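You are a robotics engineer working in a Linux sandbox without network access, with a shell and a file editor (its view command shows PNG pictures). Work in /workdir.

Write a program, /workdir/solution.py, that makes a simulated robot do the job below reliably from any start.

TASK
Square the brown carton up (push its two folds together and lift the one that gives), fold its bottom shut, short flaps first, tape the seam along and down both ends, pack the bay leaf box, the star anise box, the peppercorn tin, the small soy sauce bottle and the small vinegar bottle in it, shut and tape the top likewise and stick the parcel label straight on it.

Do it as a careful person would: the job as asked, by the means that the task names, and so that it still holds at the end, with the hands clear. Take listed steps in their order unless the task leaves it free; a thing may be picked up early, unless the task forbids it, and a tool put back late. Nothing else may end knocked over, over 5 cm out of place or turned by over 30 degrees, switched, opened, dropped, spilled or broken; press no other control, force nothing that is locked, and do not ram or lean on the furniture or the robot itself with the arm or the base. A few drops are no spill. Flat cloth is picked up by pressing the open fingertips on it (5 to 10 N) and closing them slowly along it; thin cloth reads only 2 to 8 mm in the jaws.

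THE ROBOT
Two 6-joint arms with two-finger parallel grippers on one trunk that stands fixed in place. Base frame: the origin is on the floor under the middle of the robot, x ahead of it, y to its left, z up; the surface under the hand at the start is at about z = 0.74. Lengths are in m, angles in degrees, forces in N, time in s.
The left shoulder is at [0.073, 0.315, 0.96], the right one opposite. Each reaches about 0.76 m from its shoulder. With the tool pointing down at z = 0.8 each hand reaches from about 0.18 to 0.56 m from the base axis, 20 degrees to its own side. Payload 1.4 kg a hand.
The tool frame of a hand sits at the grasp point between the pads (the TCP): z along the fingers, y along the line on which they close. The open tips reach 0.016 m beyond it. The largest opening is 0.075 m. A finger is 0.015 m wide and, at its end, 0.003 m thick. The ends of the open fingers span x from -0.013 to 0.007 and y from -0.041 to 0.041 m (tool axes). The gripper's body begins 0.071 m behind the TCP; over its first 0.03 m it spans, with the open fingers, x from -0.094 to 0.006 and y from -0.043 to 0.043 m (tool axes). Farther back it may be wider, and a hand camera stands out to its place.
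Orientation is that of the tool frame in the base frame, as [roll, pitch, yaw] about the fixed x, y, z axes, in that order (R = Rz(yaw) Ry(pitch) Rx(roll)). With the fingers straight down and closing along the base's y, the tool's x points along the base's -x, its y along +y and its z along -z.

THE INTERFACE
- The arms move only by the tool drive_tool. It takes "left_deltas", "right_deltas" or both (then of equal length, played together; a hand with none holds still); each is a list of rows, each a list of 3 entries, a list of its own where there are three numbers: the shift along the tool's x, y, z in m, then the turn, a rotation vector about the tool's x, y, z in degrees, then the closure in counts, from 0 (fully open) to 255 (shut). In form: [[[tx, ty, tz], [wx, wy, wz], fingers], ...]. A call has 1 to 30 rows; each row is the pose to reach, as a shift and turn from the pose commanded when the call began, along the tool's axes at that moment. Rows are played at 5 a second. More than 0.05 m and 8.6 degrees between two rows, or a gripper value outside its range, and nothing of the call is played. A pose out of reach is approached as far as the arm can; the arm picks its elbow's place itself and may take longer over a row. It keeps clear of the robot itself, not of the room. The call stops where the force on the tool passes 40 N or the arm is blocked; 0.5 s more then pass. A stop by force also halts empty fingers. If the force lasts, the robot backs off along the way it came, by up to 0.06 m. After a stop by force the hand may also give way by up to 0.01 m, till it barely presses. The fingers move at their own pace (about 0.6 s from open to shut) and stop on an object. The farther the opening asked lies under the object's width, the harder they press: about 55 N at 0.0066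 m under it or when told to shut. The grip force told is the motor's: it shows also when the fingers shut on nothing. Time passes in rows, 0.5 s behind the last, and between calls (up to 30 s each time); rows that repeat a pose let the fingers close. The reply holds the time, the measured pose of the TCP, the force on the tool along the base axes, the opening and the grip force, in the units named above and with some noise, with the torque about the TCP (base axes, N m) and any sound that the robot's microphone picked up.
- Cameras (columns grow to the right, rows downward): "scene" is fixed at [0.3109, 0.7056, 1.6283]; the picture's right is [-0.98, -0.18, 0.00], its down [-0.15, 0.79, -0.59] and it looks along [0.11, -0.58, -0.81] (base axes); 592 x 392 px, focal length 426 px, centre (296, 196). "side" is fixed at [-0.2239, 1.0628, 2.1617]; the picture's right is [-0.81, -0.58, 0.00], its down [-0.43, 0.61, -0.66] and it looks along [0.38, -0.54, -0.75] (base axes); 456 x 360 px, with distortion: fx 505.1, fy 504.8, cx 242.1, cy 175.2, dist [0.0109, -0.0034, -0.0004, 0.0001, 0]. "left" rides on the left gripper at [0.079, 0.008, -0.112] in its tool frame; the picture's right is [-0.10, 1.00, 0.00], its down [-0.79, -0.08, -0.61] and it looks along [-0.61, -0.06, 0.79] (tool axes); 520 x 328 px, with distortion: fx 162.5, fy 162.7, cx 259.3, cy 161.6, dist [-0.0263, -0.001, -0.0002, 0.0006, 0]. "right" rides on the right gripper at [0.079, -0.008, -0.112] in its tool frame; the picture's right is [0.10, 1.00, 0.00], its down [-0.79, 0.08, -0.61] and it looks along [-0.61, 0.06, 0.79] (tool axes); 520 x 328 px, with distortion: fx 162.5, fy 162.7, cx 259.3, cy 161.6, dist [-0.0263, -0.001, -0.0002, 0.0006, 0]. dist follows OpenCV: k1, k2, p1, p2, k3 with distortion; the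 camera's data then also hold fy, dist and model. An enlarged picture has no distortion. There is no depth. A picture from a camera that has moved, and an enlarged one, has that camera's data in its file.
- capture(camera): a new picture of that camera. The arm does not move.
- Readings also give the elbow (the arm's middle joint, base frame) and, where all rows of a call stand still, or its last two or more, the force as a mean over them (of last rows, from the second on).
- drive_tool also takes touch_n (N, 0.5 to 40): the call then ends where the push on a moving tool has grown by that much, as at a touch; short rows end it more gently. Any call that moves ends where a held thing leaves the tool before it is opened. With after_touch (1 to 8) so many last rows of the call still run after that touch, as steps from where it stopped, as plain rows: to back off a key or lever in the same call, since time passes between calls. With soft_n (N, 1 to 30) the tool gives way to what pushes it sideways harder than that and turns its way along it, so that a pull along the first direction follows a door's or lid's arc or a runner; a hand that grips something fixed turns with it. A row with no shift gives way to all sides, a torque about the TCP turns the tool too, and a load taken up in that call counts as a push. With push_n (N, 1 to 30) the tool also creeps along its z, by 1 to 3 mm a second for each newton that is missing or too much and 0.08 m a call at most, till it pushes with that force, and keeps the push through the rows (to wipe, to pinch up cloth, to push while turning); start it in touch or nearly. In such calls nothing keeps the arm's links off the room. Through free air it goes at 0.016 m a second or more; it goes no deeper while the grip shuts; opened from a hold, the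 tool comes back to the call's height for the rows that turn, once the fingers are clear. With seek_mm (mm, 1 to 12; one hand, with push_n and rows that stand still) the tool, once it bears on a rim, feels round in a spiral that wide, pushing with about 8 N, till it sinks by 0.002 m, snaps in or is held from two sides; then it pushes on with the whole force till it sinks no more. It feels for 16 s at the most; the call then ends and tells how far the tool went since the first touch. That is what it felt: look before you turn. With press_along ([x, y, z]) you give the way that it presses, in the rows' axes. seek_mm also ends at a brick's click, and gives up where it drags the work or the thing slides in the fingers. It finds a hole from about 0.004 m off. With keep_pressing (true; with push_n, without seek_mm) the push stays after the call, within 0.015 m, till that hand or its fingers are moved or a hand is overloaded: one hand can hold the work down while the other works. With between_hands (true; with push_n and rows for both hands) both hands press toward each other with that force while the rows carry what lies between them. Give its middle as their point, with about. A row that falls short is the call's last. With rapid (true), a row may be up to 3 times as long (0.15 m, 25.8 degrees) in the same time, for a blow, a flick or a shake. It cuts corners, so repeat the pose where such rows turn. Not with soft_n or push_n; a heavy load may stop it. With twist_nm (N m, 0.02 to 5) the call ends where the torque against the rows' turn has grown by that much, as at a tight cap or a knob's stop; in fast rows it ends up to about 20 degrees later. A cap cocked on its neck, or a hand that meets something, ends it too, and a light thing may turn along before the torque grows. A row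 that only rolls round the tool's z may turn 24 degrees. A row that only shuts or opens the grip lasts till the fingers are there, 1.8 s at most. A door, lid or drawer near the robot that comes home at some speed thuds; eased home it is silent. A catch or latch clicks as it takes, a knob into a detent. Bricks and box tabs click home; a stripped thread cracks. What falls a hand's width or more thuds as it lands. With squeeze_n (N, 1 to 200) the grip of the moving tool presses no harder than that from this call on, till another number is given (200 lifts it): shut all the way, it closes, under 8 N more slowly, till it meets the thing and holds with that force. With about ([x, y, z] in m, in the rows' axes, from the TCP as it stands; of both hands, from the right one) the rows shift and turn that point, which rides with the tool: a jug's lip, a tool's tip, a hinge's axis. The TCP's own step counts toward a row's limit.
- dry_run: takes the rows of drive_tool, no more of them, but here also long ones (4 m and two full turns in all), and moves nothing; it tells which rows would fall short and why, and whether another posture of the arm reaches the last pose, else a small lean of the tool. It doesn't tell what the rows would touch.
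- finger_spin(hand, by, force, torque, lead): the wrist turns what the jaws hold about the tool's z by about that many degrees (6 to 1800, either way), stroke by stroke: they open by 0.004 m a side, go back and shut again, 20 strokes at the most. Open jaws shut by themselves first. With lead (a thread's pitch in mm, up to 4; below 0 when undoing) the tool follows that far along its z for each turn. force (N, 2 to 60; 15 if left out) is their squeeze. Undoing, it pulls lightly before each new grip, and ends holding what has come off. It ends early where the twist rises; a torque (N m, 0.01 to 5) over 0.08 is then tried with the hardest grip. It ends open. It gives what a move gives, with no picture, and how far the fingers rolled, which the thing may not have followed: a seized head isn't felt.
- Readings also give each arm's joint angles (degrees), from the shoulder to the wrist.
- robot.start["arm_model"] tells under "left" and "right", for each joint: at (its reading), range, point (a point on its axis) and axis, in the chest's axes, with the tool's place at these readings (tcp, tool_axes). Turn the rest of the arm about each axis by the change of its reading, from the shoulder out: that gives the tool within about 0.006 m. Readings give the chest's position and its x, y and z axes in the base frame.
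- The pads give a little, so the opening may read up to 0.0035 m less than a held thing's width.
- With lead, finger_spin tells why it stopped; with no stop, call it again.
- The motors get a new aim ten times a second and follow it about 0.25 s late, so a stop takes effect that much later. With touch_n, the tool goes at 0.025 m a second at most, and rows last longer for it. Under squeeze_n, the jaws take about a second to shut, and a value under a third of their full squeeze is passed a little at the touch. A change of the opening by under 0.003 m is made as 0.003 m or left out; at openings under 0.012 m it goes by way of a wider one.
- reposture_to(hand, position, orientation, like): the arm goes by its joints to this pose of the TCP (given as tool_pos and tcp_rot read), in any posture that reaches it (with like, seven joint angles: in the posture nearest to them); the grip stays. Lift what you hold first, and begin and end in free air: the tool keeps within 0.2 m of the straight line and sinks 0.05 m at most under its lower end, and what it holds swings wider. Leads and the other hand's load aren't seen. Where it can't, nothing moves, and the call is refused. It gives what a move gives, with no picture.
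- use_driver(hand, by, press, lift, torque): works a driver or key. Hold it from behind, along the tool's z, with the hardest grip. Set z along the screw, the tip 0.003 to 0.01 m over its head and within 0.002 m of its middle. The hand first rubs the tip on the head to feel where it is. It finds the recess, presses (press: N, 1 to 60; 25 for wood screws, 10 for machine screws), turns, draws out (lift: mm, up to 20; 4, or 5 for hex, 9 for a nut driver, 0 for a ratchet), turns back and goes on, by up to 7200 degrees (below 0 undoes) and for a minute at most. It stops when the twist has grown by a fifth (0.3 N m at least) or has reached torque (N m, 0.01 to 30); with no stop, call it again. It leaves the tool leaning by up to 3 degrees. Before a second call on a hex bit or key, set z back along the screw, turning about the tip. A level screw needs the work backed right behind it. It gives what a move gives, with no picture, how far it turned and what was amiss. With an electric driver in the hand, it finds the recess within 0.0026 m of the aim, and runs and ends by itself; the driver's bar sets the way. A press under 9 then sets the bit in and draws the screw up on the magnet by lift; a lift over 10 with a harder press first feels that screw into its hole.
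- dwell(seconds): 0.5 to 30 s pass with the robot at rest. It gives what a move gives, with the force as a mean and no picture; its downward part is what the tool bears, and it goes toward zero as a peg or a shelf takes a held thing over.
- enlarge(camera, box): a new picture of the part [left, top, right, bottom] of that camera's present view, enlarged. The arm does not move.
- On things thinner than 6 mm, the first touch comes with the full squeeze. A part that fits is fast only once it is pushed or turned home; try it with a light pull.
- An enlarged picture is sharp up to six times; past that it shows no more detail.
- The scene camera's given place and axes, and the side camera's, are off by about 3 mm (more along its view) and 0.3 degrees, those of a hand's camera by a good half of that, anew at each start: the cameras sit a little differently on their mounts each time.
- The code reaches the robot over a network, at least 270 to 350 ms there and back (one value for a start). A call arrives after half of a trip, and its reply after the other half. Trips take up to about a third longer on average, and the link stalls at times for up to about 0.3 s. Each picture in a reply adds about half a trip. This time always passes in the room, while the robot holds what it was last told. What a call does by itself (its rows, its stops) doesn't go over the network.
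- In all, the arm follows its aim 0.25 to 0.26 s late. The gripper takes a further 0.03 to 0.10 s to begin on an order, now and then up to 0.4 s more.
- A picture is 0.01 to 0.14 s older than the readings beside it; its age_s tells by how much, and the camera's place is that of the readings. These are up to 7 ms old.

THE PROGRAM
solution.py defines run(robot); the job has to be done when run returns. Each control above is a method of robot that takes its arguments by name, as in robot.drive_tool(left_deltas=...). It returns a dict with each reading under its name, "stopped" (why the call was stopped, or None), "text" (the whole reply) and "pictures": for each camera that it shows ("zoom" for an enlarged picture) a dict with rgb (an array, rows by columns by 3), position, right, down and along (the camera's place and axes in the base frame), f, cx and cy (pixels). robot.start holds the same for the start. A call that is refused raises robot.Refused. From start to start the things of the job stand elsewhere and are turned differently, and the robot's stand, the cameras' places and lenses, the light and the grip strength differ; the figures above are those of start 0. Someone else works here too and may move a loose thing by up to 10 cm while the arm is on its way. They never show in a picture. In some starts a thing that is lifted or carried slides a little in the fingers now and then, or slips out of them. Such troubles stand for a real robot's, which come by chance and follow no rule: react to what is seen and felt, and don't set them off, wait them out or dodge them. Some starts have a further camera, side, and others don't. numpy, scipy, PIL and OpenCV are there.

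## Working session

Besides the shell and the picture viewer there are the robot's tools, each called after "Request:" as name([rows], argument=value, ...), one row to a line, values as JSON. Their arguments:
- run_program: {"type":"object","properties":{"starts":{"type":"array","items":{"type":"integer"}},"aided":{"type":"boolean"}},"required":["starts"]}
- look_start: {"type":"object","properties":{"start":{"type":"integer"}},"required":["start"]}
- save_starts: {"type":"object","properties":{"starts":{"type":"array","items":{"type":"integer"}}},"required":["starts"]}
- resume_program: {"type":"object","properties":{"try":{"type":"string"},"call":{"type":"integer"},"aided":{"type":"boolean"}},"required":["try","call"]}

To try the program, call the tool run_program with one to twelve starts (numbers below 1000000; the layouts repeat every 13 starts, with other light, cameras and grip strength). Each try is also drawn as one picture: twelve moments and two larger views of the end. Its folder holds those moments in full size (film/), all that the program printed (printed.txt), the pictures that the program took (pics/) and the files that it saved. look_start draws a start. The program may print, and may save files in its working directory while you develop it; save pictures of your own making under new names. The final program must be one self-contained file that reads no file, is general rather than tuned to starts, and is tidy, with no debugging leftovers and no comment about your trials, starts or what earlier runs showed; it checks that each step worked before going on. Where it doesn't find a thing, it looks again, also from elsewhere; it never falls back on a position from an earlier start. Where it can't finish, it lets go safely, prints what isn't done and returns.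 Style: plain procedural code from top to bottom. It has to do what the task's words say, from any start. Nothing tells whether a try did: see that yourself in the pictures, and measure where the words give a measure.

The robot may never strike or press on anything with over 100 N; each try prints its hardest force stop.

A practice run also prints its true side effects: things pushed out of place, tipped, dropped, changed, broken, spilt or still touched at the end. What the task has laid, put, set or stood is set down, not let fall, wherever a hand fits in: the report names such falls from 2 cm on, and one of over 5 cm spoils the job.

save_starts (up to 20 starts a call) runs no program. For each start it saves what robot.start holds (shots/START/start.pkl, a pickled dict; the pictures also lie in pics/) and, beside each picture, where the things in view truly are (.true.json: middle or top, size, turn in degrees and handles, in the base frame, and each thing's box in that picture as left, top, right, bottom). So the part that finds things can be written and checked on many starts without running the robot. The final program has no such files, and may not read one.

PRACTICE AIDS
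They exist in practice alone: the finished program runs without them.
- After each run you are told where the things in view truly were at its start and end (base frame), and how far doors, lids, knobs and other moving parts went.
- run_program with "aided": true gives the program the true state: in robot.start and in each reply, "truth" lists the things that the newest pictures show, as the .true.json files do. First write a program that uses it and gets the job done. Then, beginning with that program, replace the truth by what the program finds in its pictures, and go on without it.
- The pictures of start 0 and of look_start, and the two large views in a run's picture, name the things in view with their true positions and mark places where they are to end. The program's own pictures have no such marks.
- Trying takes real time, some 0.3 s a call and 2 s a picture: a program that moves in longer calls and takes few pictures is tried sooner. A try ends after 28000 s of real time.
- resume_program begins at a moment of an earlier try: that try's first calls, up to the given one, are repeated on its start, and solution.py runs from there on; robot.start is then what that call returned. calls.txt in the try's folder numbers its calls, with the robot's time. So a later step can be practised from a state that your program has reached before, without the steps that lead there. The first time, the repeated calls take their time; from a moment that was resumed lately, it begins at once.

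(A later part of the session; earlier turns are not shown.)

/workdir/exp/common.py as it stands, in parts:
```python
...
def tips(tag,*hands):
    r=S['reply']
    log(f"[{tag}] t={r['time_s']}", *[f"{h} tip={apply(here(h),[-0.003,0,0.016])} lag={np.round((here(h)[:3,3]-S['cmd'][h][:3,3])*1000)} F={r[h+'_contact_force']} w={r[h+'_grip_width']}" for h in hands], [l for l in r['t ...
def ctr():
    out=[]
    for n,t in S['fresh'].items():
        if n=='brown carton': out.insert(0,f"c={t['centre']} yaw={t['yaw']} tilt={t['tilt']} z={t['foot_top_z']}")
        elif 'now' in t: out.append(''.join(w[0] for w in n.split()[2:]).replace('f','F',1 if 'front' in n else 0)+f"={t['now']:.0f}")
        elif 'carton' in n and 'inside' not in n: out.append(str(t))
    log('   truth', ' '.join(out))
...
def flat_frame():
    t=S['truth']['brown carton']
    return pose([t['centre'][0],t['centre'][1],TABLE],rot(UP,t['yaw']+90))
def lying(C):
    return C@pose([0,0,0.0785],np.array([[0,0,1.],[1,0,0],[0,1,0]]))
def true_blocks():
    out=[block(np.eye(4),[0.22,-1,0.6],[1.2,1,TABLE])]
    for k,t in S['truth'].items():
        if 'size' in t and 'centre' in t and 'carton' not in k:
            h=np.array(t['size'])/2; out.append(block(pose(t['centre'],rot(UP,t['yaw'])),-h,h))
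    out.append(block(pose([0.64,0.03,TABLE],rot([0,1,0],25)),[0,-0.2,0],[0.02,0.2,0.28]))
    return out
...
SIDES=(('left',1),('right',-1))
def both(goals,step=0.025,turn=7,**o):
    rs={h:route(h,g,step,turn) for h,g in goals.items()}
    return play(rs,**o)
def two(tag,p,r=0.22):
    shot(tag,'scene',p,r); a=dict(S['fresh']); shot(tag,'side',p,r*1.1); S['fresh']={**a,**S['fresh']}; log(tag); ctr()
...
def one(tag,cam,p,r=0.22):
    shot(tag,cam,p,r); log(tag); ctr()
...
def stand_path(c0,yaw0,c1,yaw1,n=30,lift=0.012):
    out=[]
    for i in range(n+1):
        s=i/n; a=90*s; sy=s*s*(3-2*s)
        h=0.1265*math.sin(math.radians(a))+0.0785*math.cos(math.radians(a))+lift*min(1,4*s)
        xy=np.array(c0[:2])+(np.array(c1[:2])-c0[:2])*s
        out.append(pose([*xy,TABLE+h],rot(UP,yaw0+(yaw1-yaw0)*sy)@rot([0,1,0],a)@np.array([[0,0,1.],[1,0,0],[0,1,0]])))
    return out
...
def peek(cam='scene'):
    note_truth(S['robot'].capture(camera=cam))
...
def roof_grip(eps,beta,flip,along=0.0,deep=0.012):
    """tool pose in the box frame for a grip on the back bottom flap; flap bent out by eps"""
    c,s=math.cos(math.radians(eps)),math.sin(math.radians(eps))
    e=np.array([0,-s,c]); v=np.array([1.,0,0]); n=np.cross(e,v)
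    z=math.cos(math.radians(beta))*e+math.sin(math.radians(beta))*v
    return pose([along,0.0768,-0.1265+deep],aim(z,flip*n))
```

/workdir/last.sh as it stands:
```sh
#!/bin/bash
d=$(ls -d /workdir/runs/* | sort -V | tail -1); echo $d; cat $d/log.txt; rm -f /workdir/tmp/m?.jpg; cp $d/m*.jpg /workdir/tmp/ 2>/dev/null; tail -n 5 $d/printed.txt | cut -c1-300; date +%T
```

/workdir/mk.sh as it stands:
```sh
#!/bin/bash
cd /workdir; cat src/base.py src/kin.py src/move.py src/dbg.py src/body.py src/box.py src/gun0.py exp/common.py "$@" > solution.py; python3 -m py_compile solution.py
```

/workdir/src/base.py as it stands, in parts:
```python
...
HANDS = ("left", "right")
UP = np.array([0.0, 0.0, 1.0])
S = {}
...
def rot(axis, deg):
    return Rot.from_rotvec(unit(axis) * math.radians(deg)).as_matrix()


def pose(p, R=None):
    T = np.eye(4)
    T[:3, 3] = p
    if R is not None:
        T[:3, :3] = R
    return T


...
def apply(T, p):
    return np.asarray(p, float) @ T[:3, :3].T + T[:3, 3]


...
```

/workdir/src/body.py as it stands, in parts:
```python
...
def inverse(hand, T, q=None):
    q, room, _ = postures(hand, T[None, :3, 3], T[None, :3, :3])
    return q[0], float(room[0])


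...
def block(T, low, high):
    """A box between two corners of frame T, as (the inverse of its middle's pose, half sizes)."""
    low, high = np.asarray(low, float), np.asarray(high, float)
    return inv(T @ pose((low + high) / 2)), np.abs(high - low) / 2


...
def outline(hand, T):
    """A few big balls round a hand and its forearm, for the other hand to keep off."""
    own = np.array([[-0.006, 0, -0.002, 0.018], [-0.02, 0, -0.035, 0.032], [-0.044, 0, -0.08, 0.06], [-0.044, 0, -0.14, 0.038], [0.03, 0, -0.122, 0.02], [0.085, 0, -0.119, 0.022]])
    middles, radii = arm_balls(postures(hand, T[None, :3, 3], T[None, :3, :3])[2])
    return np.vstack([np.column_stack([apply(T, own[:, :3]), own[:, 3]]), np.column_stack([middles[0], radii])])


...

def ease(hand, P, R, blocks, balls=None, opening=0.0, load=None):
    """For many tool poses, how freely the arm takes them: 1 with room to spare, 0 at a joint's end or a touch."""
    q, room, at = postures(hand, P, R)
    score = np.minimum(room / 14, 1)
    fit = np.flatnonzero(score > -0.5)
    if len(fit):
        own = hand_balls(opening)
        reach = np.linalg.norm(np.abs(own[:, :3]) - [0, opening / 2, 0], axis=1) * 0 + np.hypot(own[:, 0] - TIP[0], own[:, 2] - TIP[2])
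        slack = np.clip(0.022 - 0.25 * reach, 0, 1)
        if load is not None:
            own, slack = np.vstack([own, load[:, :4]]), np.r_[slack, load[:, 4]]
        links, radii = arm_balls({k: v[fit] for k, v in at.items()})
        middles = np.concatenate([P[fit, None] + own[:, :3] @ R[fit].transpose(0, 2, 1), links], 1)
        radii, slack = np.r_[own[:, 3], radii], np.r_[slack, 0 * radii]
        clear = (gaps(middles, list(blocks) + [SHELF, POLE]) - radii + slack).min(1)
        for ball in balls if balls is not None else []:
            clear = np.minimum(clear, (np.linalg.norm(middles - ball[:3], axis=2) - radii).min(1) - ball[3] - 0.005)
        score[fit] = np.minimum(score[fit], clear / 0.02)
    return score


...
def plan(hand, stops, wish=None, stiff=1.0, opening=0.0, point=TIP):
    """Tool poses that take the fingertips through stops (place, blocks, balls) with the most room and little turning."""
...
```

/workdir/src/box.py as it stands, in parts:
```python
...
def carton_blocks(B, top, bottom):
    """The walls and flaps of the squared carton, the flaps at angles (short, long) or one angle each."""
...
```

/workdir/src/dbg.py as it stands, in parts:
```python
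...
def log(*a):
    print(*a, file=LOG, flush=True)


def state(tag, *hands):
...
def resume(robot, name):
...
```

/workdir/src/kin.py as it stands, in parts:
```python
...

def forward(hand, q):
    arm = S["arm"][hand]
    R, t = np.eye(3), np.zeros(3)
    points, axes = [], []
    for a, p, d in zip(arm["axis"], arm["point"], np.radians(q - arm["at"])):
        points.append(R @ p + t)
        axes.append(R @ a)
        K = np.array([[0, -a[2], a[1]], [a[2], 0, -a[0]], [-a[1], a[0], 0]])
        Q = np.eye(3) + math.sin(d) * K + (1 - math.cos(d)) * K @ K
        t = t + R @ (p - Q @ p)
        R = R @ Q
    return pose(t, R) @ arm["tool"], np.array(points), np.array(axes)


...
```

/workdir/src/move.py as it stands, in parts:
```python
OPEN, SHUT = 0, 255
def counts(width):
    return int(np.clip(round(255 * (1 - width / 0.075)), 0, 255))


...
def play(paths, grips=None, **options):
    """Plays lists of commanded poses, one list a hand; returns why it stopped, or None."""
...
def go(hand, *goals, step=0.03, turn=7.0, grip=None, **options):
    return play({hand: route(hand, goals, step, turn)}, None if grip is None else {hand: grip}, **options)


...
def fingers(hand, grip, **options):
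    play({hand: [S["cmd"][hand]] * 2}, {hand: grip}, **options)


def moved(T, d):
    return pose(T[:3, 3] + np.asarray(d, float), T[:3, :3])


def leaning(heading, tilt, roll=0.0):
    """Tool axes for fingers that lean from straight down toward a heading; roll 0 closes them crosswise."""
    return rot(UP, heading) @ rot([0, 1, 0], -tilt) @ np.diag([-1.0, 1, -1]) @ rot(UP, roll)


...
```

View /workdir/start0/pics/000_scene.png

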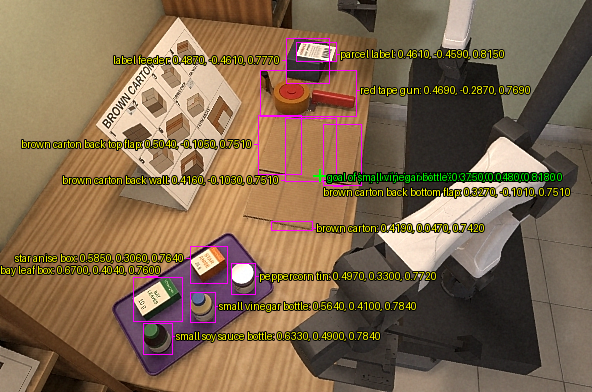

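```bash
cd /workdir; python3 - <<'E'
import re
k=open('src/kin.py').read()
k=k[:k.index('def forward')]
k+='''def chain(hand, q):
    """Tool places, tool axes, joint points and joint axes for many sets of joint angles."""
    arm = S["arm"][hand]
    R, t = np.tile(np.eye(3), (len(q), 1, 1)), np.zeros((len(q), 3))
    points, axes = [], []
    for a, p, d in zip(arm["axis"], arm["point"], np.radians(q - arm["at"]).T):
        points.append(R @ p + t)
        axes.append(R @ a)
        R = R @ Rot.from_rotvec(np.outer(d, a)).as_matrix()
        t = points[-1] - R @ p
    return R @ arm["tool"][:3, 3] + t, R @ arm["tool"][:3, :3], np.stack(points, 1), np.stack(axes, 1)


def forward(hand, q):
    P, R, points, axes = chain(hand, np.array([q], float))
    return pose(P[0], R[0]), points[0], axes[0]
'''
open('src/kin.py','w').write(k)
b=open('src/body.py').read()
b=b.replace("np.linalg.norm(np.abs(own[:, :3]) - [0, opening / 2, 0], axis=1) * 0 + ","")
b+='''

def passage(hand, A, B, blocks, balls=None, opening=0.0, load=None):
    """Tool poses from A to B along a curve of joint angles that keeps clear of everything, and the least room on the way."""
    qa, qb = inverse(hand, A)[0], inverse(hand, B)[0]

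    def curves(bends, n):
        s = np.linspace(0, 1, n)[None, :, None]
        return qa + s * (qb - qa) + sum(np.sin((k + 1) * math.pi * s) * bends[:, None, k] for k in range(3))

    def judge(bends, n=22):
        q = curves(bends, n)
        P, R, _, _ = chain(hand, q.reshape(-1, 6))
        score = ease(hand, P, R, blocks, balls, opening, load, 0.035).reshape(len(bends), n)
        P = P.reshape(len(bends), n, 3)
        want = np.minimum(1, np.minimum(*[np.maximum(score[:, [i]], 0) + np.linalg.norm(P - P[:, [i]], axis=2) / 0.07 for i in (0, -1)]))
        lack = np.maximum(want - score, 0)
        steps = np.linalg.norm(np.diff(P, axis=1), axis=2) + np.linalg.norm(np.diff(q, axis=1), axis=2) / 500
        return 3 * (lack ** 2).sum(1) + 3 * lack.max(1) + n * (steps ** 2).sum(1), lack.max(1), score[:, 1:-1].min(1)

    dice = np.random.default_rng(0)
    best = np.zeros((3, 6))
    spread = np.outer([1, 0.4, 0.15], [14, 18, 22, 25, 20, 20])
    cost, lack, room = (v[0] for v in judge(best[None]))
    for turn in range(9):
        if lack < 0.05 * (turn + 1):
            break
        bends = best + spread * dice.normal(size=(48, 3, 6)) * dice.uniform(0.2, 1.3, (48, 1, 1))
        costs, lacks, rooms = judge(bends)
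        k = costs.argmin()
        if costs[k] < cost:
            best, cost, lack, room = bends[k], costs[k], lacks[k], rooms[k]
        spread = spread * 0.75
    P, R, _, _ = chain(hand, curves(best[None], 200)[0])
    way = np.r_[0, np.cumsum(np.maximum(np.linalg.norm(np.diff(P, axis=0), axis=1) / 0.035, Rot.from_matrix(R[1:] @ R[:-1].transpose(0, 2, 1)).magnitude() / 0.125))]
    n = math.ceil(way[-1]) + 2
    s = np.linspace(0, 1, n + 1)[1:-1]
    picks = np.searchsorted(way, way[-1] * (s - 0.06 * np.sin(2 * math.pi * s)))
    return [pose(P[k], R[k]) for k in picks] + [B], float(room)
'''
b=b.replace("opening=0.0, load=None):\n    \"\"\"For many tool poses","opening=0.0, load=None, spare=0.02):\n    \"\"\"For many tool poses").replace("clear / 0.02)","clear / spare)")
open('src/body.py','w').write(b)
E
cat >> exp/common.py <<'E'
def other(h): return 'left' if h=='right' else 'right'
def opening(h): return 0.075*(1-S['grip'][h]/255)
def travel(hand,T,blocks,grip=None,load=None,**o):
    w=max(opening(hand),0.075*(1-grip/255) if grip is not None else 0)
    path,room=passage(hand,S['cmd'][hand],T,blocks,outline(other(hand),S['cmd'][other(hand)]),w,load)
    if room<0.2: log('travel',hand,'room',round(room,2))
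    return play({hand:path},None if grip is None else {hand:grip},**o)
E
cat > tmp/a.py <<'E'
exec(open('/workdir/tmp/lay.py').read().split("if __name__")[0])
hist,_=pickle.load(open('/workdir/runs/032_start13/state.pkl','rb'))
t=max(k for k in hist if k<161); S.update(hist[t]); S['truth']['brown carton']['centre']=[0.441,0.033,0.742]; S['truth']['brown carton']['yaw']=-84
C=flat_frame(); B=lying(C)
bl=true_blocks()+carton_blocks(B,(0,0),(0,0))
for hand,beta,flip,al in (('right',50,-1,-0.04),('right',60,-1,-0.04),('right',40,-1,-0.04),('left',-50,1,0.04),('left',-60,1,0.04)):
  for e in (20,32,40):
    G=roof_grip(e,beta,flip,al)
    pre=B@pose([0,0,-0.045])@G
    t0=time.time()
    p,room=passage(hand,S['cmd'][hand],pre,bl,None,0.055)
    print(hand,beta,e,inverse(hand,pre),inverse(hand,B@G)[1],len(p),room,time.time()-t0)
E
python3 tmp/a.py
```

```text
right 50 20 (array([ 57.2869,  18.0911, 170.9076, -86.2983,  89.5537, -74.5212]), 1.7016859394160093) 7.119577445491316 38 0.5336004066836668 0.2098219394683838
right 50 32 (array([ 54.4551,   1.678 , 167.193 , -58.8513,  84.2573, -66.5086]), 7.807006753041861) 15.075893744254103 49 0.9474844205833443 0.057930707931518555
right 50 40 (array([ 52.115 ,  -4.5125, 163.2255, -43.8949,  79.8549, -61.9244]), 11.774548273708831) 19.1469033345129 28 1.0 0.11253762245178223
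right 60 20 (array([ 48.6943,  23.4609, 171.9233, -94.993 ,  71.463 , -75.8412]), -6.993021572982727) 1.3272950255954896 36 0.3985554357590126 0.45474720001220703
right 60 32 (array([ 46.5259,   7.4017, 169.2621, -69.9973,  67.4959, -68.1166]), 5.7379412208318) 14.052343742593933 39 0.8937247729987724 0.16771173477172852
right 60 40 (array([ 44.7356,   0.5162, 166.0647, -55.6587,  64.1595, -63.4554]), 8.93525219253442) 17.344178287807097 29 1.0 0.11292266845703125
right 40 20 (array([ 64.8056,  14.4383, 167.5977, -76.1837, 106.4297, -72.2404]), 7.402338050106323) 13.438982273743648 49 0.9730224365852749 0.060794830322265625
right 40 32 (array([ 61.5681,  -0.4514, 163.013 , -48.2241,  99.926 , -63.6586]), 11.987047581344001) 18.1476206762201 27 1.0 0.11319899559020996
right 40 40 (array([ 58.8686,  -5.6014, 158.536 , -33.332 ,  94.5789, -59.0623]), 16.46401261868934) 22.789205747203198 27 1.0 0.062091827392578125
left -50 20 (array([ 64.2694,  16.9368, 175.1051, -88.6722, 108.0559, -70.2074]), -0.6721591251327794) 2.0340066352400186 35 0.16141973952105104 0.27358579635620117
left -50 32 (array([ 60.4339,  -3.4473, 171.931 , -58.1688, 101.1503, -60.3257]), 3.0689755065735937) 7.7931305376888815 29 0.3631737722590884 0.313002347946167
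left -50 40 (array([ 57.1808, -11.2333, 168.4363, -42.6833,  95.3832, -54.8172]), 6.563697154761542) 11.504033360561749 30 0.597519682682736 0.21057963371276855
left -60 20 (array([  55.5038,   25.8979,  178.2025, -104.2538,   89.9852,  -72.5073]), -16.253818111114043) -8.099299988129445 35 -0.2590697687092235 0.44321632385253906
left -60 32 (array([ 52.1836,   3.2171, 176.2243, -74.0034,  84.4764, -63.1025]), -1.2242856993789815) 4.970605604833736 34 -0.015803350296977214 0.32741451263427734
left -60 40 (array([ 49.4015,  -6.5455, 173.4042, -57.8012,  79.8362, -57.4832]), 1.595796577848546) 7.942991973034935 33 0.3634965226676091 0.31062793731689453
```

```bash
cd /workdir; cat > exp/t5.py <<'E'

def run(robot):
    resume(robot,'032_start13'); peek()
    C=flat_frame(); c=apply(C,[0,0,0.0785]); B=lying(C)
    bl=true_blocks()+carton_blocks(B,(0,0),(0,0))
    G=lambda e: roof_grip(e,45,-1,-0.04)
    pre=B@pose([0,0,-0.05])@G(32)
    go('left',moved(S['cmd']['left'],[0,0.02,0.03]))
    travel('left',pose([0.3,0.4,0.98],leaning(0,10)),bl)
    travel('right',pre,bl,grip=counts(0.055))
    one('before','scene',c)
    go('right',B@G(32),step=0.008); one('at','scene',c)
    fingers('right',SHUT,squeeze_n=20); tips('shut','right'); one('shut','scene',c)
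    path=stand_path(B[:2,3],S['truth']['brown carton']['yaw']+90,(0.42,0.02),0,24)
    es=np.interp(range(25),[0,8,24],[32,10,0])
    for k in range(0,24,6):
        play({'right':[path[i]@G(es[i]) for i in range(k+1,k+7)]}); tips(f'k{k}','right'); one(f'k{k}','scene',c+[0,0,0.05])
    go('right',moved(S['cmd']['right'],-0.014*UP),step=0.004); one('down','scene',c+[0,0,0.05])
    fingers('right',counts(0.03)); go('right',moved(S['cmd']['right'],0.05*UP)); one('free','scene',c+[0,0,0.05])
E
./mk.sh exp/t5.py
```

```text
(no output)
```

Request:
resume_program(try="032_start13", call=22, aided=true)

```text
start 13: the program ran to its end; ended at 199 s after 23 calls; force stops 0; side effects: none; picture: runs/033_start13/film.png
truly, at the start (base frame, m): brown carton middle [0.419, 0.047, 0.742], turned -91.0 degrees; bay leaf box middle [0.67, 0.404, 0.76], turned 139.0 degrees; brown carton inside top [0.375, 0.048, 0.818], turned -91.0 degrees; star anise box middle [0.585, 0.306, 0.764], turned 139.0 degrees; peppercorn tin middle [0.497, 0.33, 0.772], turned 139.0 degrees; small soy sauce bottle middle [0.633, 0.49, 0.784], turned 139.0 degrees; small vinegar bottle middle [0.564, 0.411, 0.784], turned 139.0 degrees; parcel label middle [0.461, -0.459, 0.815], turned -94.0 degrees; brown carton back bottom flap middle [0.327, -0.1, 0.751], turned to 0.0 degrees (shut 90.0, open 0.0); brown carton front bottom flap middle [0.331, 0.049, 0.742], turned to 0.0 degrees (shut 90.0, open 0.0); brown carton left bottom flap middle [0.335, 0.084, 0.748], turned to 0.0 degrees (shut 90.0, open 0.0); brown carton back wall middle [0.416, -0.103, 0.751], turned to 178.0 degrees (shut 90.0, open 0.0); brown carton left wall middle [0.42, 0.082, 0.748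], turned to 2.0 degrees (shut 90.0, open 0.0); brown carton back top flap middle [0.504, -0.105, 0.751], turned to 0.0 degrees (shut 90.0, open 0.0); brown carton front top flap middle [0.508, 0.045, 0.742], turned to 0.0 degrees (shut 90.0, open 0.0); brown carton left top flap middle [0.505, 0.08, 0.748], turned to 0.0 degrees (shut 90.0, open 0.0)
truly, at the end (base frame, m): brown carton middle [0.344, 0.018, 0.866], turned -88.0 degrees; bay leaf box middle [0.67, 0.404, 0.76], turned 139.0 degrees; brown carton inside top [0.421, 0.021, 0.911], turned -88.0 degrees; star anise box middle [0.585, 0.306, 0.764], turned 139.0 degrees; peppercorn tin middle [0.497, 0.33, 0.772], turned 139.0 degrees; small soy sauce bottle middle [0.633, 0.49, 0.784], turned 139.0 degrees; small vinegar bottle middle [0.564, 0.411, 0.784], turned 139.0 degrees; parcel label middle [0.461, -0.459, 0.815], turned -94.0 degrees; brown carton back bottom flap middle [0.497, 0.016, 0.955], turned to 0.2 degrees (shut 90.0, open 0.0); brown carton right bottom flap middle [0.424, -0.095, 0.951], turned to 0.0 degrees (shut 90.0, open 0.0); brown carton back wall middle [0.497, 0.016, 0.866], turned to 93.1 degrees (shut 90.0, open 0.0); brown carton front bottom flap middle [0.345, 0.018, 0.955], turned to 1.2 degrees (shut 90.0, open 0.0); brown carton right wall middle [0.425, -0.095, 0.866], turned to 86.9 degrees (shut 90.0, open 0.0); brown carton left bottom flap middle [0.417, 0.129, 0.951], turned to -0.0 degrees (shut 90.0, open 0.0); brown carton left wall middle [0.417, 0.129, 0.866], turned to 86.9 degrees (shut 90.0, open 0.0); brown carton back top flap middle [0.497, 0.016, 0.778], turned to 0.0 degrees (shut 90.0, open 0.0)
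truly, parts that move: brown carton back bottom flap turns from 90 (shut) to 0 (open) degrees: 0 at the start, -9.5 to 0.2 on the way, 0.2 at the end; brown carton front bottom flap turns from 90 (shut) to 0 (open) degrees: 0 at the start, 0 to 1.3 on the way, 1.2 at the end; brown carton left bottom flap turns from 90 (shut) to 0 (open) degrees: 0 at the start, 0 to 0 on the way, -0 at the end; brown carton back wall turns from 90 (shut) to 0 (open) degrees: 178 at the start, 45 to 178 on the way, 93.1 at the end; brown carton left wall turns from 90 (shut) to 0 (open) degrees: 2 at the start, 2 to 135 on the way, 86.9 at the end; brown carton back top flap turns from 90 (shut) to 0 (open) degrees: 0 at the start, 0 to 0 on the way, 0 at the end; brown carton front top flap turns from 90 (shut) to 0 (open) degrees: 0 at the start, 0 to 0.1 on the way, 0.1 at the end; brown carton left top flap turns from 90 (shut) to 0 (open) degrees: 0 at the start, 0 to 1.2 on the way, 1.2 at the end
```

```bash
cd /workdir; ./last.sh
```

```text
/workdir/runs/033_start13
resumed at 160.9 state of 160.6
before
   truth c=[0.441, 0.033, 0.742] yaw=-84.0 tilt=0 z=[0.74, 0.743] bbf=0 rbf=0 Fbf=0 bw=90 rw=90 lbf=-0 lw=90 btf=0
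at
   truth c=[0.453, 0.034, 0.742] yaw=-82.0 tilt=0 z=[0.74, 0.743] bbf=0 rbf=0 bw=90 Fbf=0 rw=90 lbf=-0 lw=90 btf=0
[shut] t=181.8 right tip=[0.3442 0.003  0.9158] lag=[ 6.  7. 24.] F=[0.5, -1.1, 3.2] w=0.0096 
shut
   truth c=[0.456, 0.034, 0.742] yaw=-82.0 tilt=1 z=[0.74, 0.744] bbf=-8 rbf=0 bw=88 rw=92 Fbf=1 lbf=-0 lw=92 btf=0
[k0] t=184.8 right tip=[ 0.3764 -0.0014  0.9952] lag=[ 6.  3. 12.] F=[1.0, 1.3, -1.6] w=0.0032 
k0
   truth c=[0.409, 0.028, 0.788] yaw=-81.0 tilt=25 z=[0.765, 0.811] bbf=-10 rbf=0 bw=92 rw=88 Fbf=1 lbf=-0 btf=0 lw=88
[k6] t=187.3 right tip=[0.4142 0.0001 1.0298] lag=[3. 1. 5.] F=[-3.3, -1.6, -2.2] w=0.0032 
k6
   truth c=[0.377, 0.025, 0.828] yaw=-84.0 tilt=45 z=[0.79, 0.866] bbf=-6 rbf=0 bw=93 rw=87 Fbf=1 lbf=-0 btf=0 lw=87
[k12] t=189.8 right tip=[ 0.4569 -0.0024  1.0261] lag=[1. 0. 1.] F=[-7.0, -3.3, -3.8] w=0.0032 
k12
   truth c=[0.352, 0.021, 0.857] yaw=-87.0 tilt=68 z=[0.81, 0.905] bbf=-2 rbf=0 bw=93 rw=87 Fbf=1 lbf=-0 lw=87 btf=0
[k18] t=192.3 right tip=[ 0.4976 -0.0078  0.9841] lag=[ 1. -1.  0.] F=[-8.9, -2.7, -4.0] w=0.0032 
k18
   truth c=[0.344, 0.018, 0.867] yaw=-88.0 tilt=89 z=[0.816, 0.917] bbf=-1 rbf=0 bw=93 rw=87 Fbf=1 lbf=-0 lw=87 btf=0
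down
   truth c=[0.344, 0.018, 0.866] yaw=-88.0 tilt=90 z=[0.816, 0.917] bbf=0 rbf=0 bw=93 rw=87 Fbf=1 lbf=-0 lw=87 btf=0
free
   truth c=[0.344, 0.018, 0.866] yaw=-88.0 tilt=90 z=[0.816, 0.917] bbf=0 rbf=0 bw=93 Fbf=1 lbf=-0 rw=87 lw=87 btf=0
13:51:48
```

View /workdir/tmp/m0.jpg

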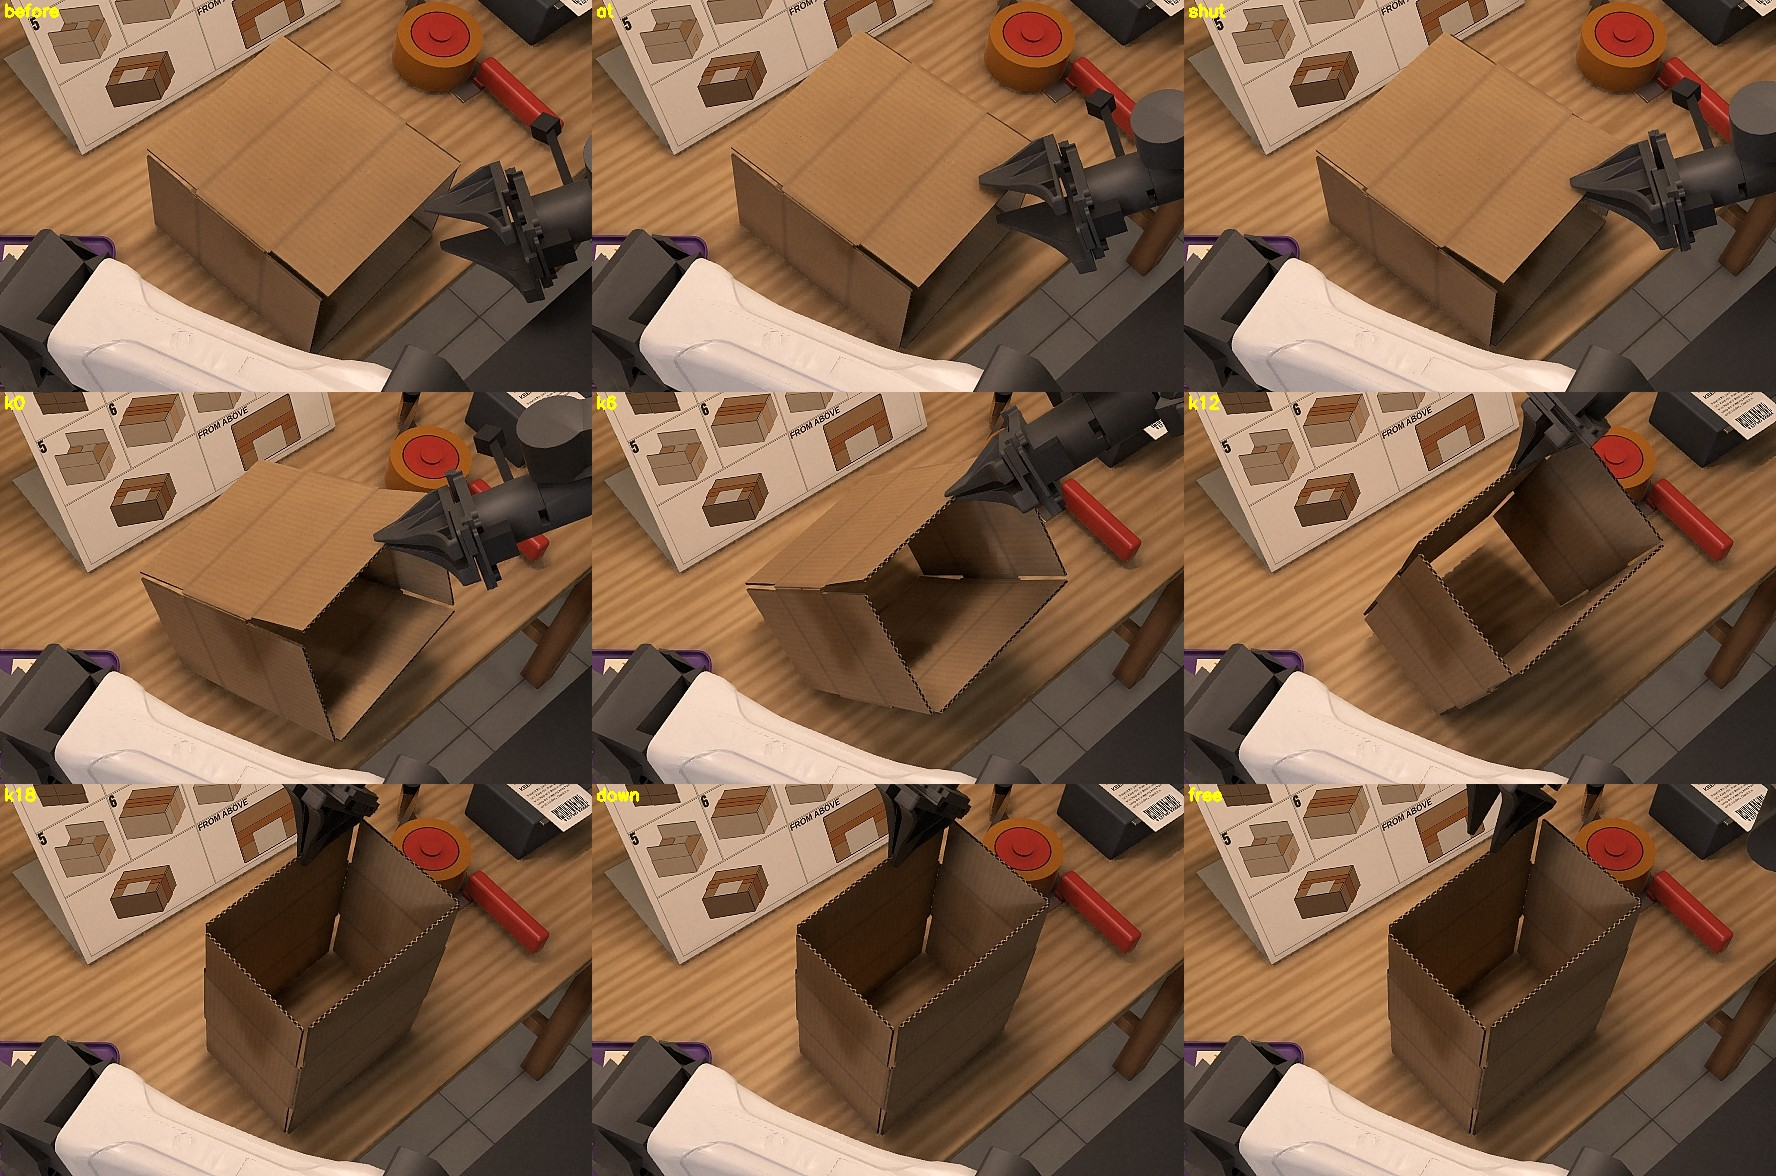

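```bash
cd /workdir; cat runs/033_start13/calls.txt | tail -25
```

```text
21 160.6 s drive_tool
22 160.9 s capture
23 161.4 s capture
24 162.7 s drive_tool
25 166.3 s drive_tool
26 173.4 s drive_tool
27 174.4 s drive_tool
28 174.7 s enlarge
29 177.0 s drive_tool
30 177.3 s enlarge
31 181.8 s drive_tool
32 182.1 s enlarge
33 184.8 s drive_tool
34 185.1 s enlarge
35 187.3 s drive_tool
36 187.6 s enlarge
37 189.8 s drive_tool
38 190.1 s enlarge
39 192.3 s drive_tool
40 192.6 s enlarge
41 194.4 s drive_tool
42 194.8 s enlarge
43 196.8 s drive_tool
44 198.0 s drive_tool
45 198.3 s enlarge
```

```bash
cd /workdir; cat > src/box.py <<'E'


TABLE = 0.74
HALF = np.array([0.075, 0.11, 0.0505])
CARD, FLAP, SHORT_FLAP = 0.0035, 0.076, 0.0735
FLAPS = {"left": (0, 1), "right": (0, -1), "far": (1, 0), "near": (-1, 0)}


def flap_frame(B, name, angle, end=1):
    """Frame on a flap's hinge: x along it, y outward from the flap's face, z toward its free edge."""
    a, b = FLAPS[name]
    out = np.array([a, b, 0.0])
    up = end * UP
    c, s = math.cos(math.radians(angle)), math.sin(math.radians(angle))
    z, y = c * up - s * out, c * out + s * up
    return B @ pose(out * HALF + up * (HALF[2] - (CARD if b else 0)), np.column_stack([np.cross(y, z), y, z]))


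def carton_blocks(B, upper, lower):
    """The walls and flaps of the squared carton, the flaps at angles (short, long) or one angle each."""
    blocks = []
    for name, (a, b) in FLAPS.items():
        wide = HALF[0] if b else HALF[1]
        blocks.append(block(flap_frame(B, name, 0), [-wide, 0, -2 * HALF[2] + (2 * CARD if b else 0)], [wide, CARD, 0]))
        for end, angles in ((1, upper), (-1, lower)):
            angle = angles[name] if isinstance(angles, dict) else angles[0 if b else 1]
            blocks.append(block(flap_frame(B, name, angle, end), [-wide + 0.003, 0, 0], [wide - 0.003, CARD, SHORT_FLAP if b else FLAP]))
    return blocks


def on_flap(B, name, angle, along=0.0, radius=0.055, off=0.003):
    return apply(flap_frame(B, name, angle), [along, CARD + off, radius])
E
cat >> exp/common.py <<'E'
def lying(C):
    return C@pose([0,0,0.0785],rot([0,1,0],-90))
def standing(xy,yaw,h=0.1265): return pose([xy[0],xy[1],TABLE+h],rot(UP,yaw))
def fold_short(B,lower,top=140,rad=0.058):
    room=true_blocks(); A=[-12,-12,0,15,30,45,60,75,90,105,120,top]; paths={}
    for h,s in SIDES:
        wall=block(B,[-0.3,-s*0.1,0.1],[0.3,-s*0.002,0.5])
        stops=[(on_flap(B,h,max(a,0),0,rad,0.003+(0.02 if a<0 else 0)),room+carton_blocks(B,(max(a,0),0),lower)+[wall],None) for a in A[1:]]
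        paths[h],sc=plan(h,stops); print(h,sc); S['A']=A[1:]
    return paths
E
cat > tmp/a.py <<'E'
exec(open('/workdir/tmp/lay.py').read().split("if __name__")[0])
hist,_=pickle.load(open('/workdir/runs/033_start13/state.pkl','rb'))
S.update(hist[max(hist)])
B=standing((0.421,0.021),2)
t0=time.time()
P=fold_short(B,(0,0)); print(time.time()-t0)
for h in P:
    for a,T in zip(S['A'],P[h]): print(h,a,T[:3,3],'z',T[:3,2].round(2),'x',T[:3,0].round(2),inverse(h,T)[0].round())
E
python3 tmp/a.py
```

```text
left 0.836509714768649
right 0.8361163241131314
1.8010504245758057
left -12 [0.4161 0.1692 0.9827] z [ 0.01 -0.59 -0.81] x [-0.01  0.81 -0.59] [ 11.  17.  85.  69.  55. -76.]
left 0 [0.4168 0.1493 0.9827] z [ 0.01 -0.59 -0.81] x [-0.01  0.81 -0.59] [ 14.  18.  85.  67.  55. -72.]
left 15 [0.4173 0.134  0.9824] z [ 0.01 -0.59 -0.81] x [-0.01  0.81 -0.59] [ 16.  19.  84.  65.  56. -69.]
left 30 [0.4178 0.1194 0.9782] z [ 0.01 -0.59 -0.81] x [-0.01  0.81 -0.59] [ 18.  19.  84.  63.  56. -67.]
left 45 [0.4183 0.1064 0.9703] z [ 0.01 -0.59 -0.81] x [-0.01  0.81 -0.59] [ 20.  20.  85.  60.  57. -65.]
left 60 [0.4186 0.0958 0.9593] z [ 0.01 -0.59 -0.81] x [-0.01  0.81 -0.59] [ 22.  21.  87.  57.  57. -63.]
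left 75 [0.4189 0.0885 0.946 ] z [ 0.01 -0.59 -0.81] x [-0.01  0.81 -0.59] [ 23.  22.  89.  54.  57. -62.]
left 90 [0.419  0.0848 0.9312] z [ 0.01 -0.59 -0.81] x [-0.01  0.81 -0.59] [ 23.  22.  91.  50.  57. -61.]
left 105 [0.419  0.0851 0.9159] z [ 0.01 -0.59 -0.81] x [-0.01  0.81 -0.59] [ 23.  23.  94.  47.  57. -61.]
left 120 [0.4189 0.0893 0.9013] z [ 0.01 -0.59 -0.81] x [-0.01  0.81 -0.59] [ 23.  23.  96.  44.  57. -62.]
left 140 [0.4185 0.0979 0.8866] z [ 0.01 -0.41 -0.91] x [-0.01  0.91 -0.41] [ 26.  27.  92.  50.  69. -61.]
right -12 [ 0.4265 -0.1272  0.9827] z [-0.04  0.59 -0.81] x [ 0.05 -0.81 -0.59] [ 17.  23.  78.  70.  55. -74.]
right 0 [ 0.4258 -0.1072  0.9827] z [-0.04  0.59 -0.81] x [ 0.05 -0.81 -0.59] [ 19.  24.  77.  68.  56. -71.]
right 15 [ 0.4253 -0.092   0.9824] z [-0.04  0.59 -0.81] x [ 0.05 -0.81 -0.59] [ 22.  24.  76.  67.  56. -68.]
right 30 [ 0.4248 -0.0774  0.9782] z [-0.04  0.59 -0.81] x [ 0.05 -0.81 -0.59] [ 24.  25.  76.  65.  56. -66.]
right 45 [ 0.4243 -0.0643  0.9703] z [-0.04  0.59 -0.81] x [ 0.05 -0.81 -0.59] [ 25.  26.  77.  62.  57. -64.]
right 60 [ 0.424  -0.0538  0.9593] z [-0.04  0.59 -0.81] x [ 0.05 -0.81 -0.59] [ 27.  27.  78.  59.  57. -62.]
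right 75 [ 0.4237 -0.0464  0.946 ] z [-0.04  0.59 -0.81] x [ 0.05 -0.81 -0.59] [ 28.  28.  80.  56.  57. -61.]
right 90 [ 0.4236 -0.0428  0.9312] z [-0.04  0.59 -0.81] x [ 0.05 -0.81 -0.59] [ 28.  28.  82.  53.  58. -61.]
right 105 [ 0.4236 -0.0431  0.9159] z [-0.04  0.59 -0.81] x [ 0.05 -0.81 -0.59] [ 28.  29.  85.  50.  58. -61.]
right 120 [ 0.4237 -0.0473  0.9013] z [-0.04  0.59 -0.81] x [ 0.05 -0.81 -0.59] [ 27.  29.  88.  47.  57. -62.]
right 140 [ 0.424  -0.0559  0.8866] z [-0.03  0.41 -0.91] x [ 0.06 -0.91 -0.41] [ 31.  33.  83.  53.  69. -61.]
```

```bash
cd /workdir; cat > exp/f1.py <<'E'

def run(robot):
    resume(robot,'033_start13')
    B=standing((0.421,0.021),2); c=B[:3,3]+[0,0,0.06]
    bl=true_blocks()+carton_blocks(B,(0,0),(0,0))
    P=fold_short(B,(0,0))
    for h in ('right','left'): travel(h,P[h][0],bl,grip=SHUT)
    one('ready','scene',c)
    both({h:P[h][1:5] for h in HANDS},step=0.008); tips('45',*HANDS); one('45','scene',c)
    both({h:P[h][5:8] for h in HANDS},step=0.008); tips('90',*HANDS); one('90','scene',c)
    both({h:P[h][8:] for h in HANDS},step=0.008); tips('140',*HANDS); one('140','scene',c)
    for hold in (0,10,30):
        if hold:
            both({h:P[h][3:] for h in HANDS},step=0.012); robot.dwell(seconds=hold); peek(); ctr()
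        both({h:P[h][:2:-1] for h in HANDS},step=0.012); one(f'free {hold}','scene',c)
    robot.dwell(seconds=10); two('later',c)
E
./mk.sh exp/f1.py
```

```text
(no output)
```

Request:
resume_program(try="033_start13", call=45, aided=true)

```text
start 13: the program ran to its end; ended at 294 s after 24 calls; force stops 0; side effects: none; picture: runs/034_start13/film.png
truly, at the start (base frame, m): brown carton middle [0.419, 0.047, 0.742], turned -91.0 degrees; bay leaf box middle [0.67, 0.404, 0.76], turned 139.0 degrees; brown carton inside top [0.375, 0.048, 0.818], turned -91.0 degrees; star anise box middle [0.585, 0.306, 0.764], turned 139.0 degrees; peppercorn tin middle [0.497, 0.33, 0.772], turned 139.0 degrees; small soy sauce bottle middle [0.633, 0.49, 0.784], turned 139.0 degrees; small vinegar bottle middle [0.564, 0.411, 0.784], turned 139.0 degrees; parcel label middle [0.461, -0.459, 0.815], turned -94.0 degrees; brown carton back bottom flap middle [0.327, -0.1, 0.751], turned to 0.0 degrees (shut 90.0, open 0.0); brown carton front bottom flap middle [0.331, 0.049, 0.742], turned to 0.0 degrees (shut 90.0, open 0.0); brown carton left bottom flap middle [0.335, 0.084, 0.748], turned to 0.0 degrees (shut 90.0, open 0.0); brown carton back wall middle [0.416, -0.103, 0.751], turned to 178.0 degrees (shut 90.0, open 0.0); brown carton left wall middle [0.42, 0.082, 0.748], turned to 2.0 degrees (shut 90.0, open 0.0); brown carton back top flap middle [0.504, -0.105, 0.751], turned to 0.0 degrees (shut 90.0, open 0.0); brown carton front top flap middle [0.508, 0.045, 0.742], turned to 0.0 degrees (shut 90.0, open 0.0); brown carton left top flap middle [0.505, 0.08, 0.748], turned to 0.0 degrees (shut 90.0, open 0.0)
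truly, at the end (base frame, m): brown carton middle [0.345, -0.067, 0.866], turned -86.0 degrees; bay leaf box middle [0.67, 0.404, 0.76], turned 139.0 degrees; brown carton inside top [0.421, -0.061, 0.911], turned -86.0 degrees; star anise box middle [0.585, 0.306, 0.764], turned 139.0 degrees; peppercorn tin middle [0.497, 0.33, 0.772], turned 139.0 degrees; small soy sauce bottle middle [0.633, 0.49, 0.784], turned 139.0 degrees; small vinegar bottle middle [0.564, 0.411, 0.784], turned 139.0 degrees; parcel label middle [0.461, -0.459, 0.815], turned -94.0 degrees; brown carton right bottom flap middle [0.43, -0.149, 0.938], turned to 49.1 degrees (shut 90.0, open 0.0); brown carton back bottom flap middle [0.5, -0.066, 0.955], turned to -1.6 degrees (shut 90.0, open 0.0); brown carton front bottom flap middle [0.345, -0.067, 0.955], turned to 0.1 degrees (shut 90.0, open 0.0); brown carton left bottom flap middle [0.413, 0.037, 0.951], turned to 11.3 degrees (shut 90.0, open 0.0); brown carton left wall middle [0.413, 0.045, 0.866], turned to 85.6 degrees (shut 90.0, open 0.0); brown carton back wall middle [0.499, -0.066, 0.866], turned to 94.4 degrees (shut 90.0, open 0.0); brown carton right wall middle [0.431, -0.178, 0.866], turned to 85.6 degrees (shut 90.0, open 0.0); brown carton left top flap middle [0.413, 0.044, 0.782], turned to 1.2 degrees (shut 90.0, open 0.0)
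truly, parts that move: brown carton back bottom flap turns from 90 (shut) to 0 (open) degrees: 0 at the start, -9.5 to 0.2 on the way, -1.6 at the end; brown carton front bottom flap turns from 90 (shut) to 0 (open) degrees: 0 at the start, 0 to 1.3 on the way, 0.1 at the end; brown carton left bottom flap turns from 90 (shut) to 0 (open) degrees: 0 at the start, 0 to 27.7 on the way, 11.3 at the end; brown carton back wall turns from 90 (shut) to 0 (open) degrees: 178 at the start, 87.5 to 178 on the way, 94.4 at the end; brown carton left wall turns from 90 (shut) to 0 (open) degrees: 2 at the start, 2 to 92.5 on the way, 85.6 at the end; brown carton back top flap turns from 90 (shut) to 0 (open) degrees: 0 at the start, 0 to 0 on the way, 0 at the end; brown carton front top flap turns from 90 (shut) to 0 (open) degrees: 0 at the start, 0 to 0.1 on the way, 0.1 at the end; brown carton left top flap turns from 90 (shut) to 0 (open) degrees: 0 at the start, 0 to 1.2 on the way, 1.2 at the end
left 0.836509714768649
right 0.8361163241131314
```

```bash
cd /workdir; ./last.sh
```

```text
/workdir/runs/034_start13
resumed at 198.3 state of 198.0
travel right room -0.39
ready
   truth c=[0.344, 0.018, 0.866] yaw=-88.0 tilt=90 z=[0.816, 0.917] rbf=0 lbf=-0 lw=87 rw=87 bbf=0 Fbf=1 bw=93 ltf=1
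[45] t=212.6 left tip=[0.4209 0.1187 0.9603] lag=[ 2. 23.  2.] F=[0.1, 5.9, 2.5] w=0.0 right tip=[ 0.4238 -0.0772  0.9609] lag=[ -0. -24.   3.] F=[0.6, -6.1, 1.8] w=0.0 
45
   truth c=[0.344, 0.021, 0.866] yaw=-88.0 tilt=90 z=[0.816, 0.917] lbf=13 rbf=15 lw=87 rw=87 bbf=0 Fbf=1 bw=93 ltf=1
[90] t=215.1 left tip=[0.4246 0.1137 0.9262] lag=[ 4. 39.  8.] F=[-0.1, 10.9, 7.7] w=0.0 right tip=[ 0.4285 -0.0574  0.938 ] lag=[  5. -26.  19.] F=[-1.0, -9.3, 9.8] w=0.0 
90
   truth c=[0.34, 0.011, 0.866] yaw=-85.0 tilt=90 z=[0.816, 0.917] rbf=59 lbf=18 lw=84 rw=84 bbf=-5 Fbf=1 bw=96 ltf=1
[140] t=217.8 left tip=[0.4417 0.1141 0.9135] lag=[21. 25. 40.] F=[-4.1, 9.3, 13.0] w=0.0 right tip=[ 0.4451 -0.0543  0.9251] lag=[20. -8. 51.] F=[-2.5, -5.8, 15.9] w=0.0 
140
   truth c=[0.358, 0.006, 0.866] yaw=-84.0 tilt=90 z=[0.815, 0.916] rbf=78 lbf=28 lw=87 rw=87 bbf=-5 Fbf=0 bw=93 ltf=1
free 0
   truth c=[0.341, -0.036, 0.866] yaw=-84.0 tilt=90 z=[0.816, 0.917] rbf=47 lbf=11 bbf=-2 Fbf=0 lw=87 rw=87 bw=93 ltf=1
   truth c=[0.344, -0.064, 0.866] yaw=-85.0 tilt=90 z=[0.816, 0.917] lw=86 bw=94 lbf=12 rbf=49 bbf=-2 Fbf=0 rw=86 ltf=1
free 10
   truth c=[0.345, -0.065, 0.866] yaw=-85.0 tilt=90 z=[0.816, 0.917] rbf=49 bbf=-2 Fbf=0 lbf=11 lw=86 bw=94 rw=86 ltf=1
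   truth c=[0.345, -0.066, 0.866] yaw=-86.0 tilt=90 z=[0.816, 0.917] lw=86 bw=94 lbf=11 rbf=49 bbf=-2 Fbf=0 rw=86 ltf=1
free 30
   truth c=[0.345, -0.067, 0.866] yaw=-86.0 tilt=90 z=[0.816, 0.917] rbf=49 bbf=-2 Fbf=0 lbf=11 bw=94 lw=86 rw=86 ltf=1
later
   truth c=[0.345, -0.067, 0.866] yaw=-86.0 tilt=90 z=[0.816, 0.917] rbf=49 bbf=-2 Fbf=0 lbf=11 lw=86 bw=94 rw=86 ltf=1
left 0.836509714768649
right 0.8361163241131314
14:32:10
```

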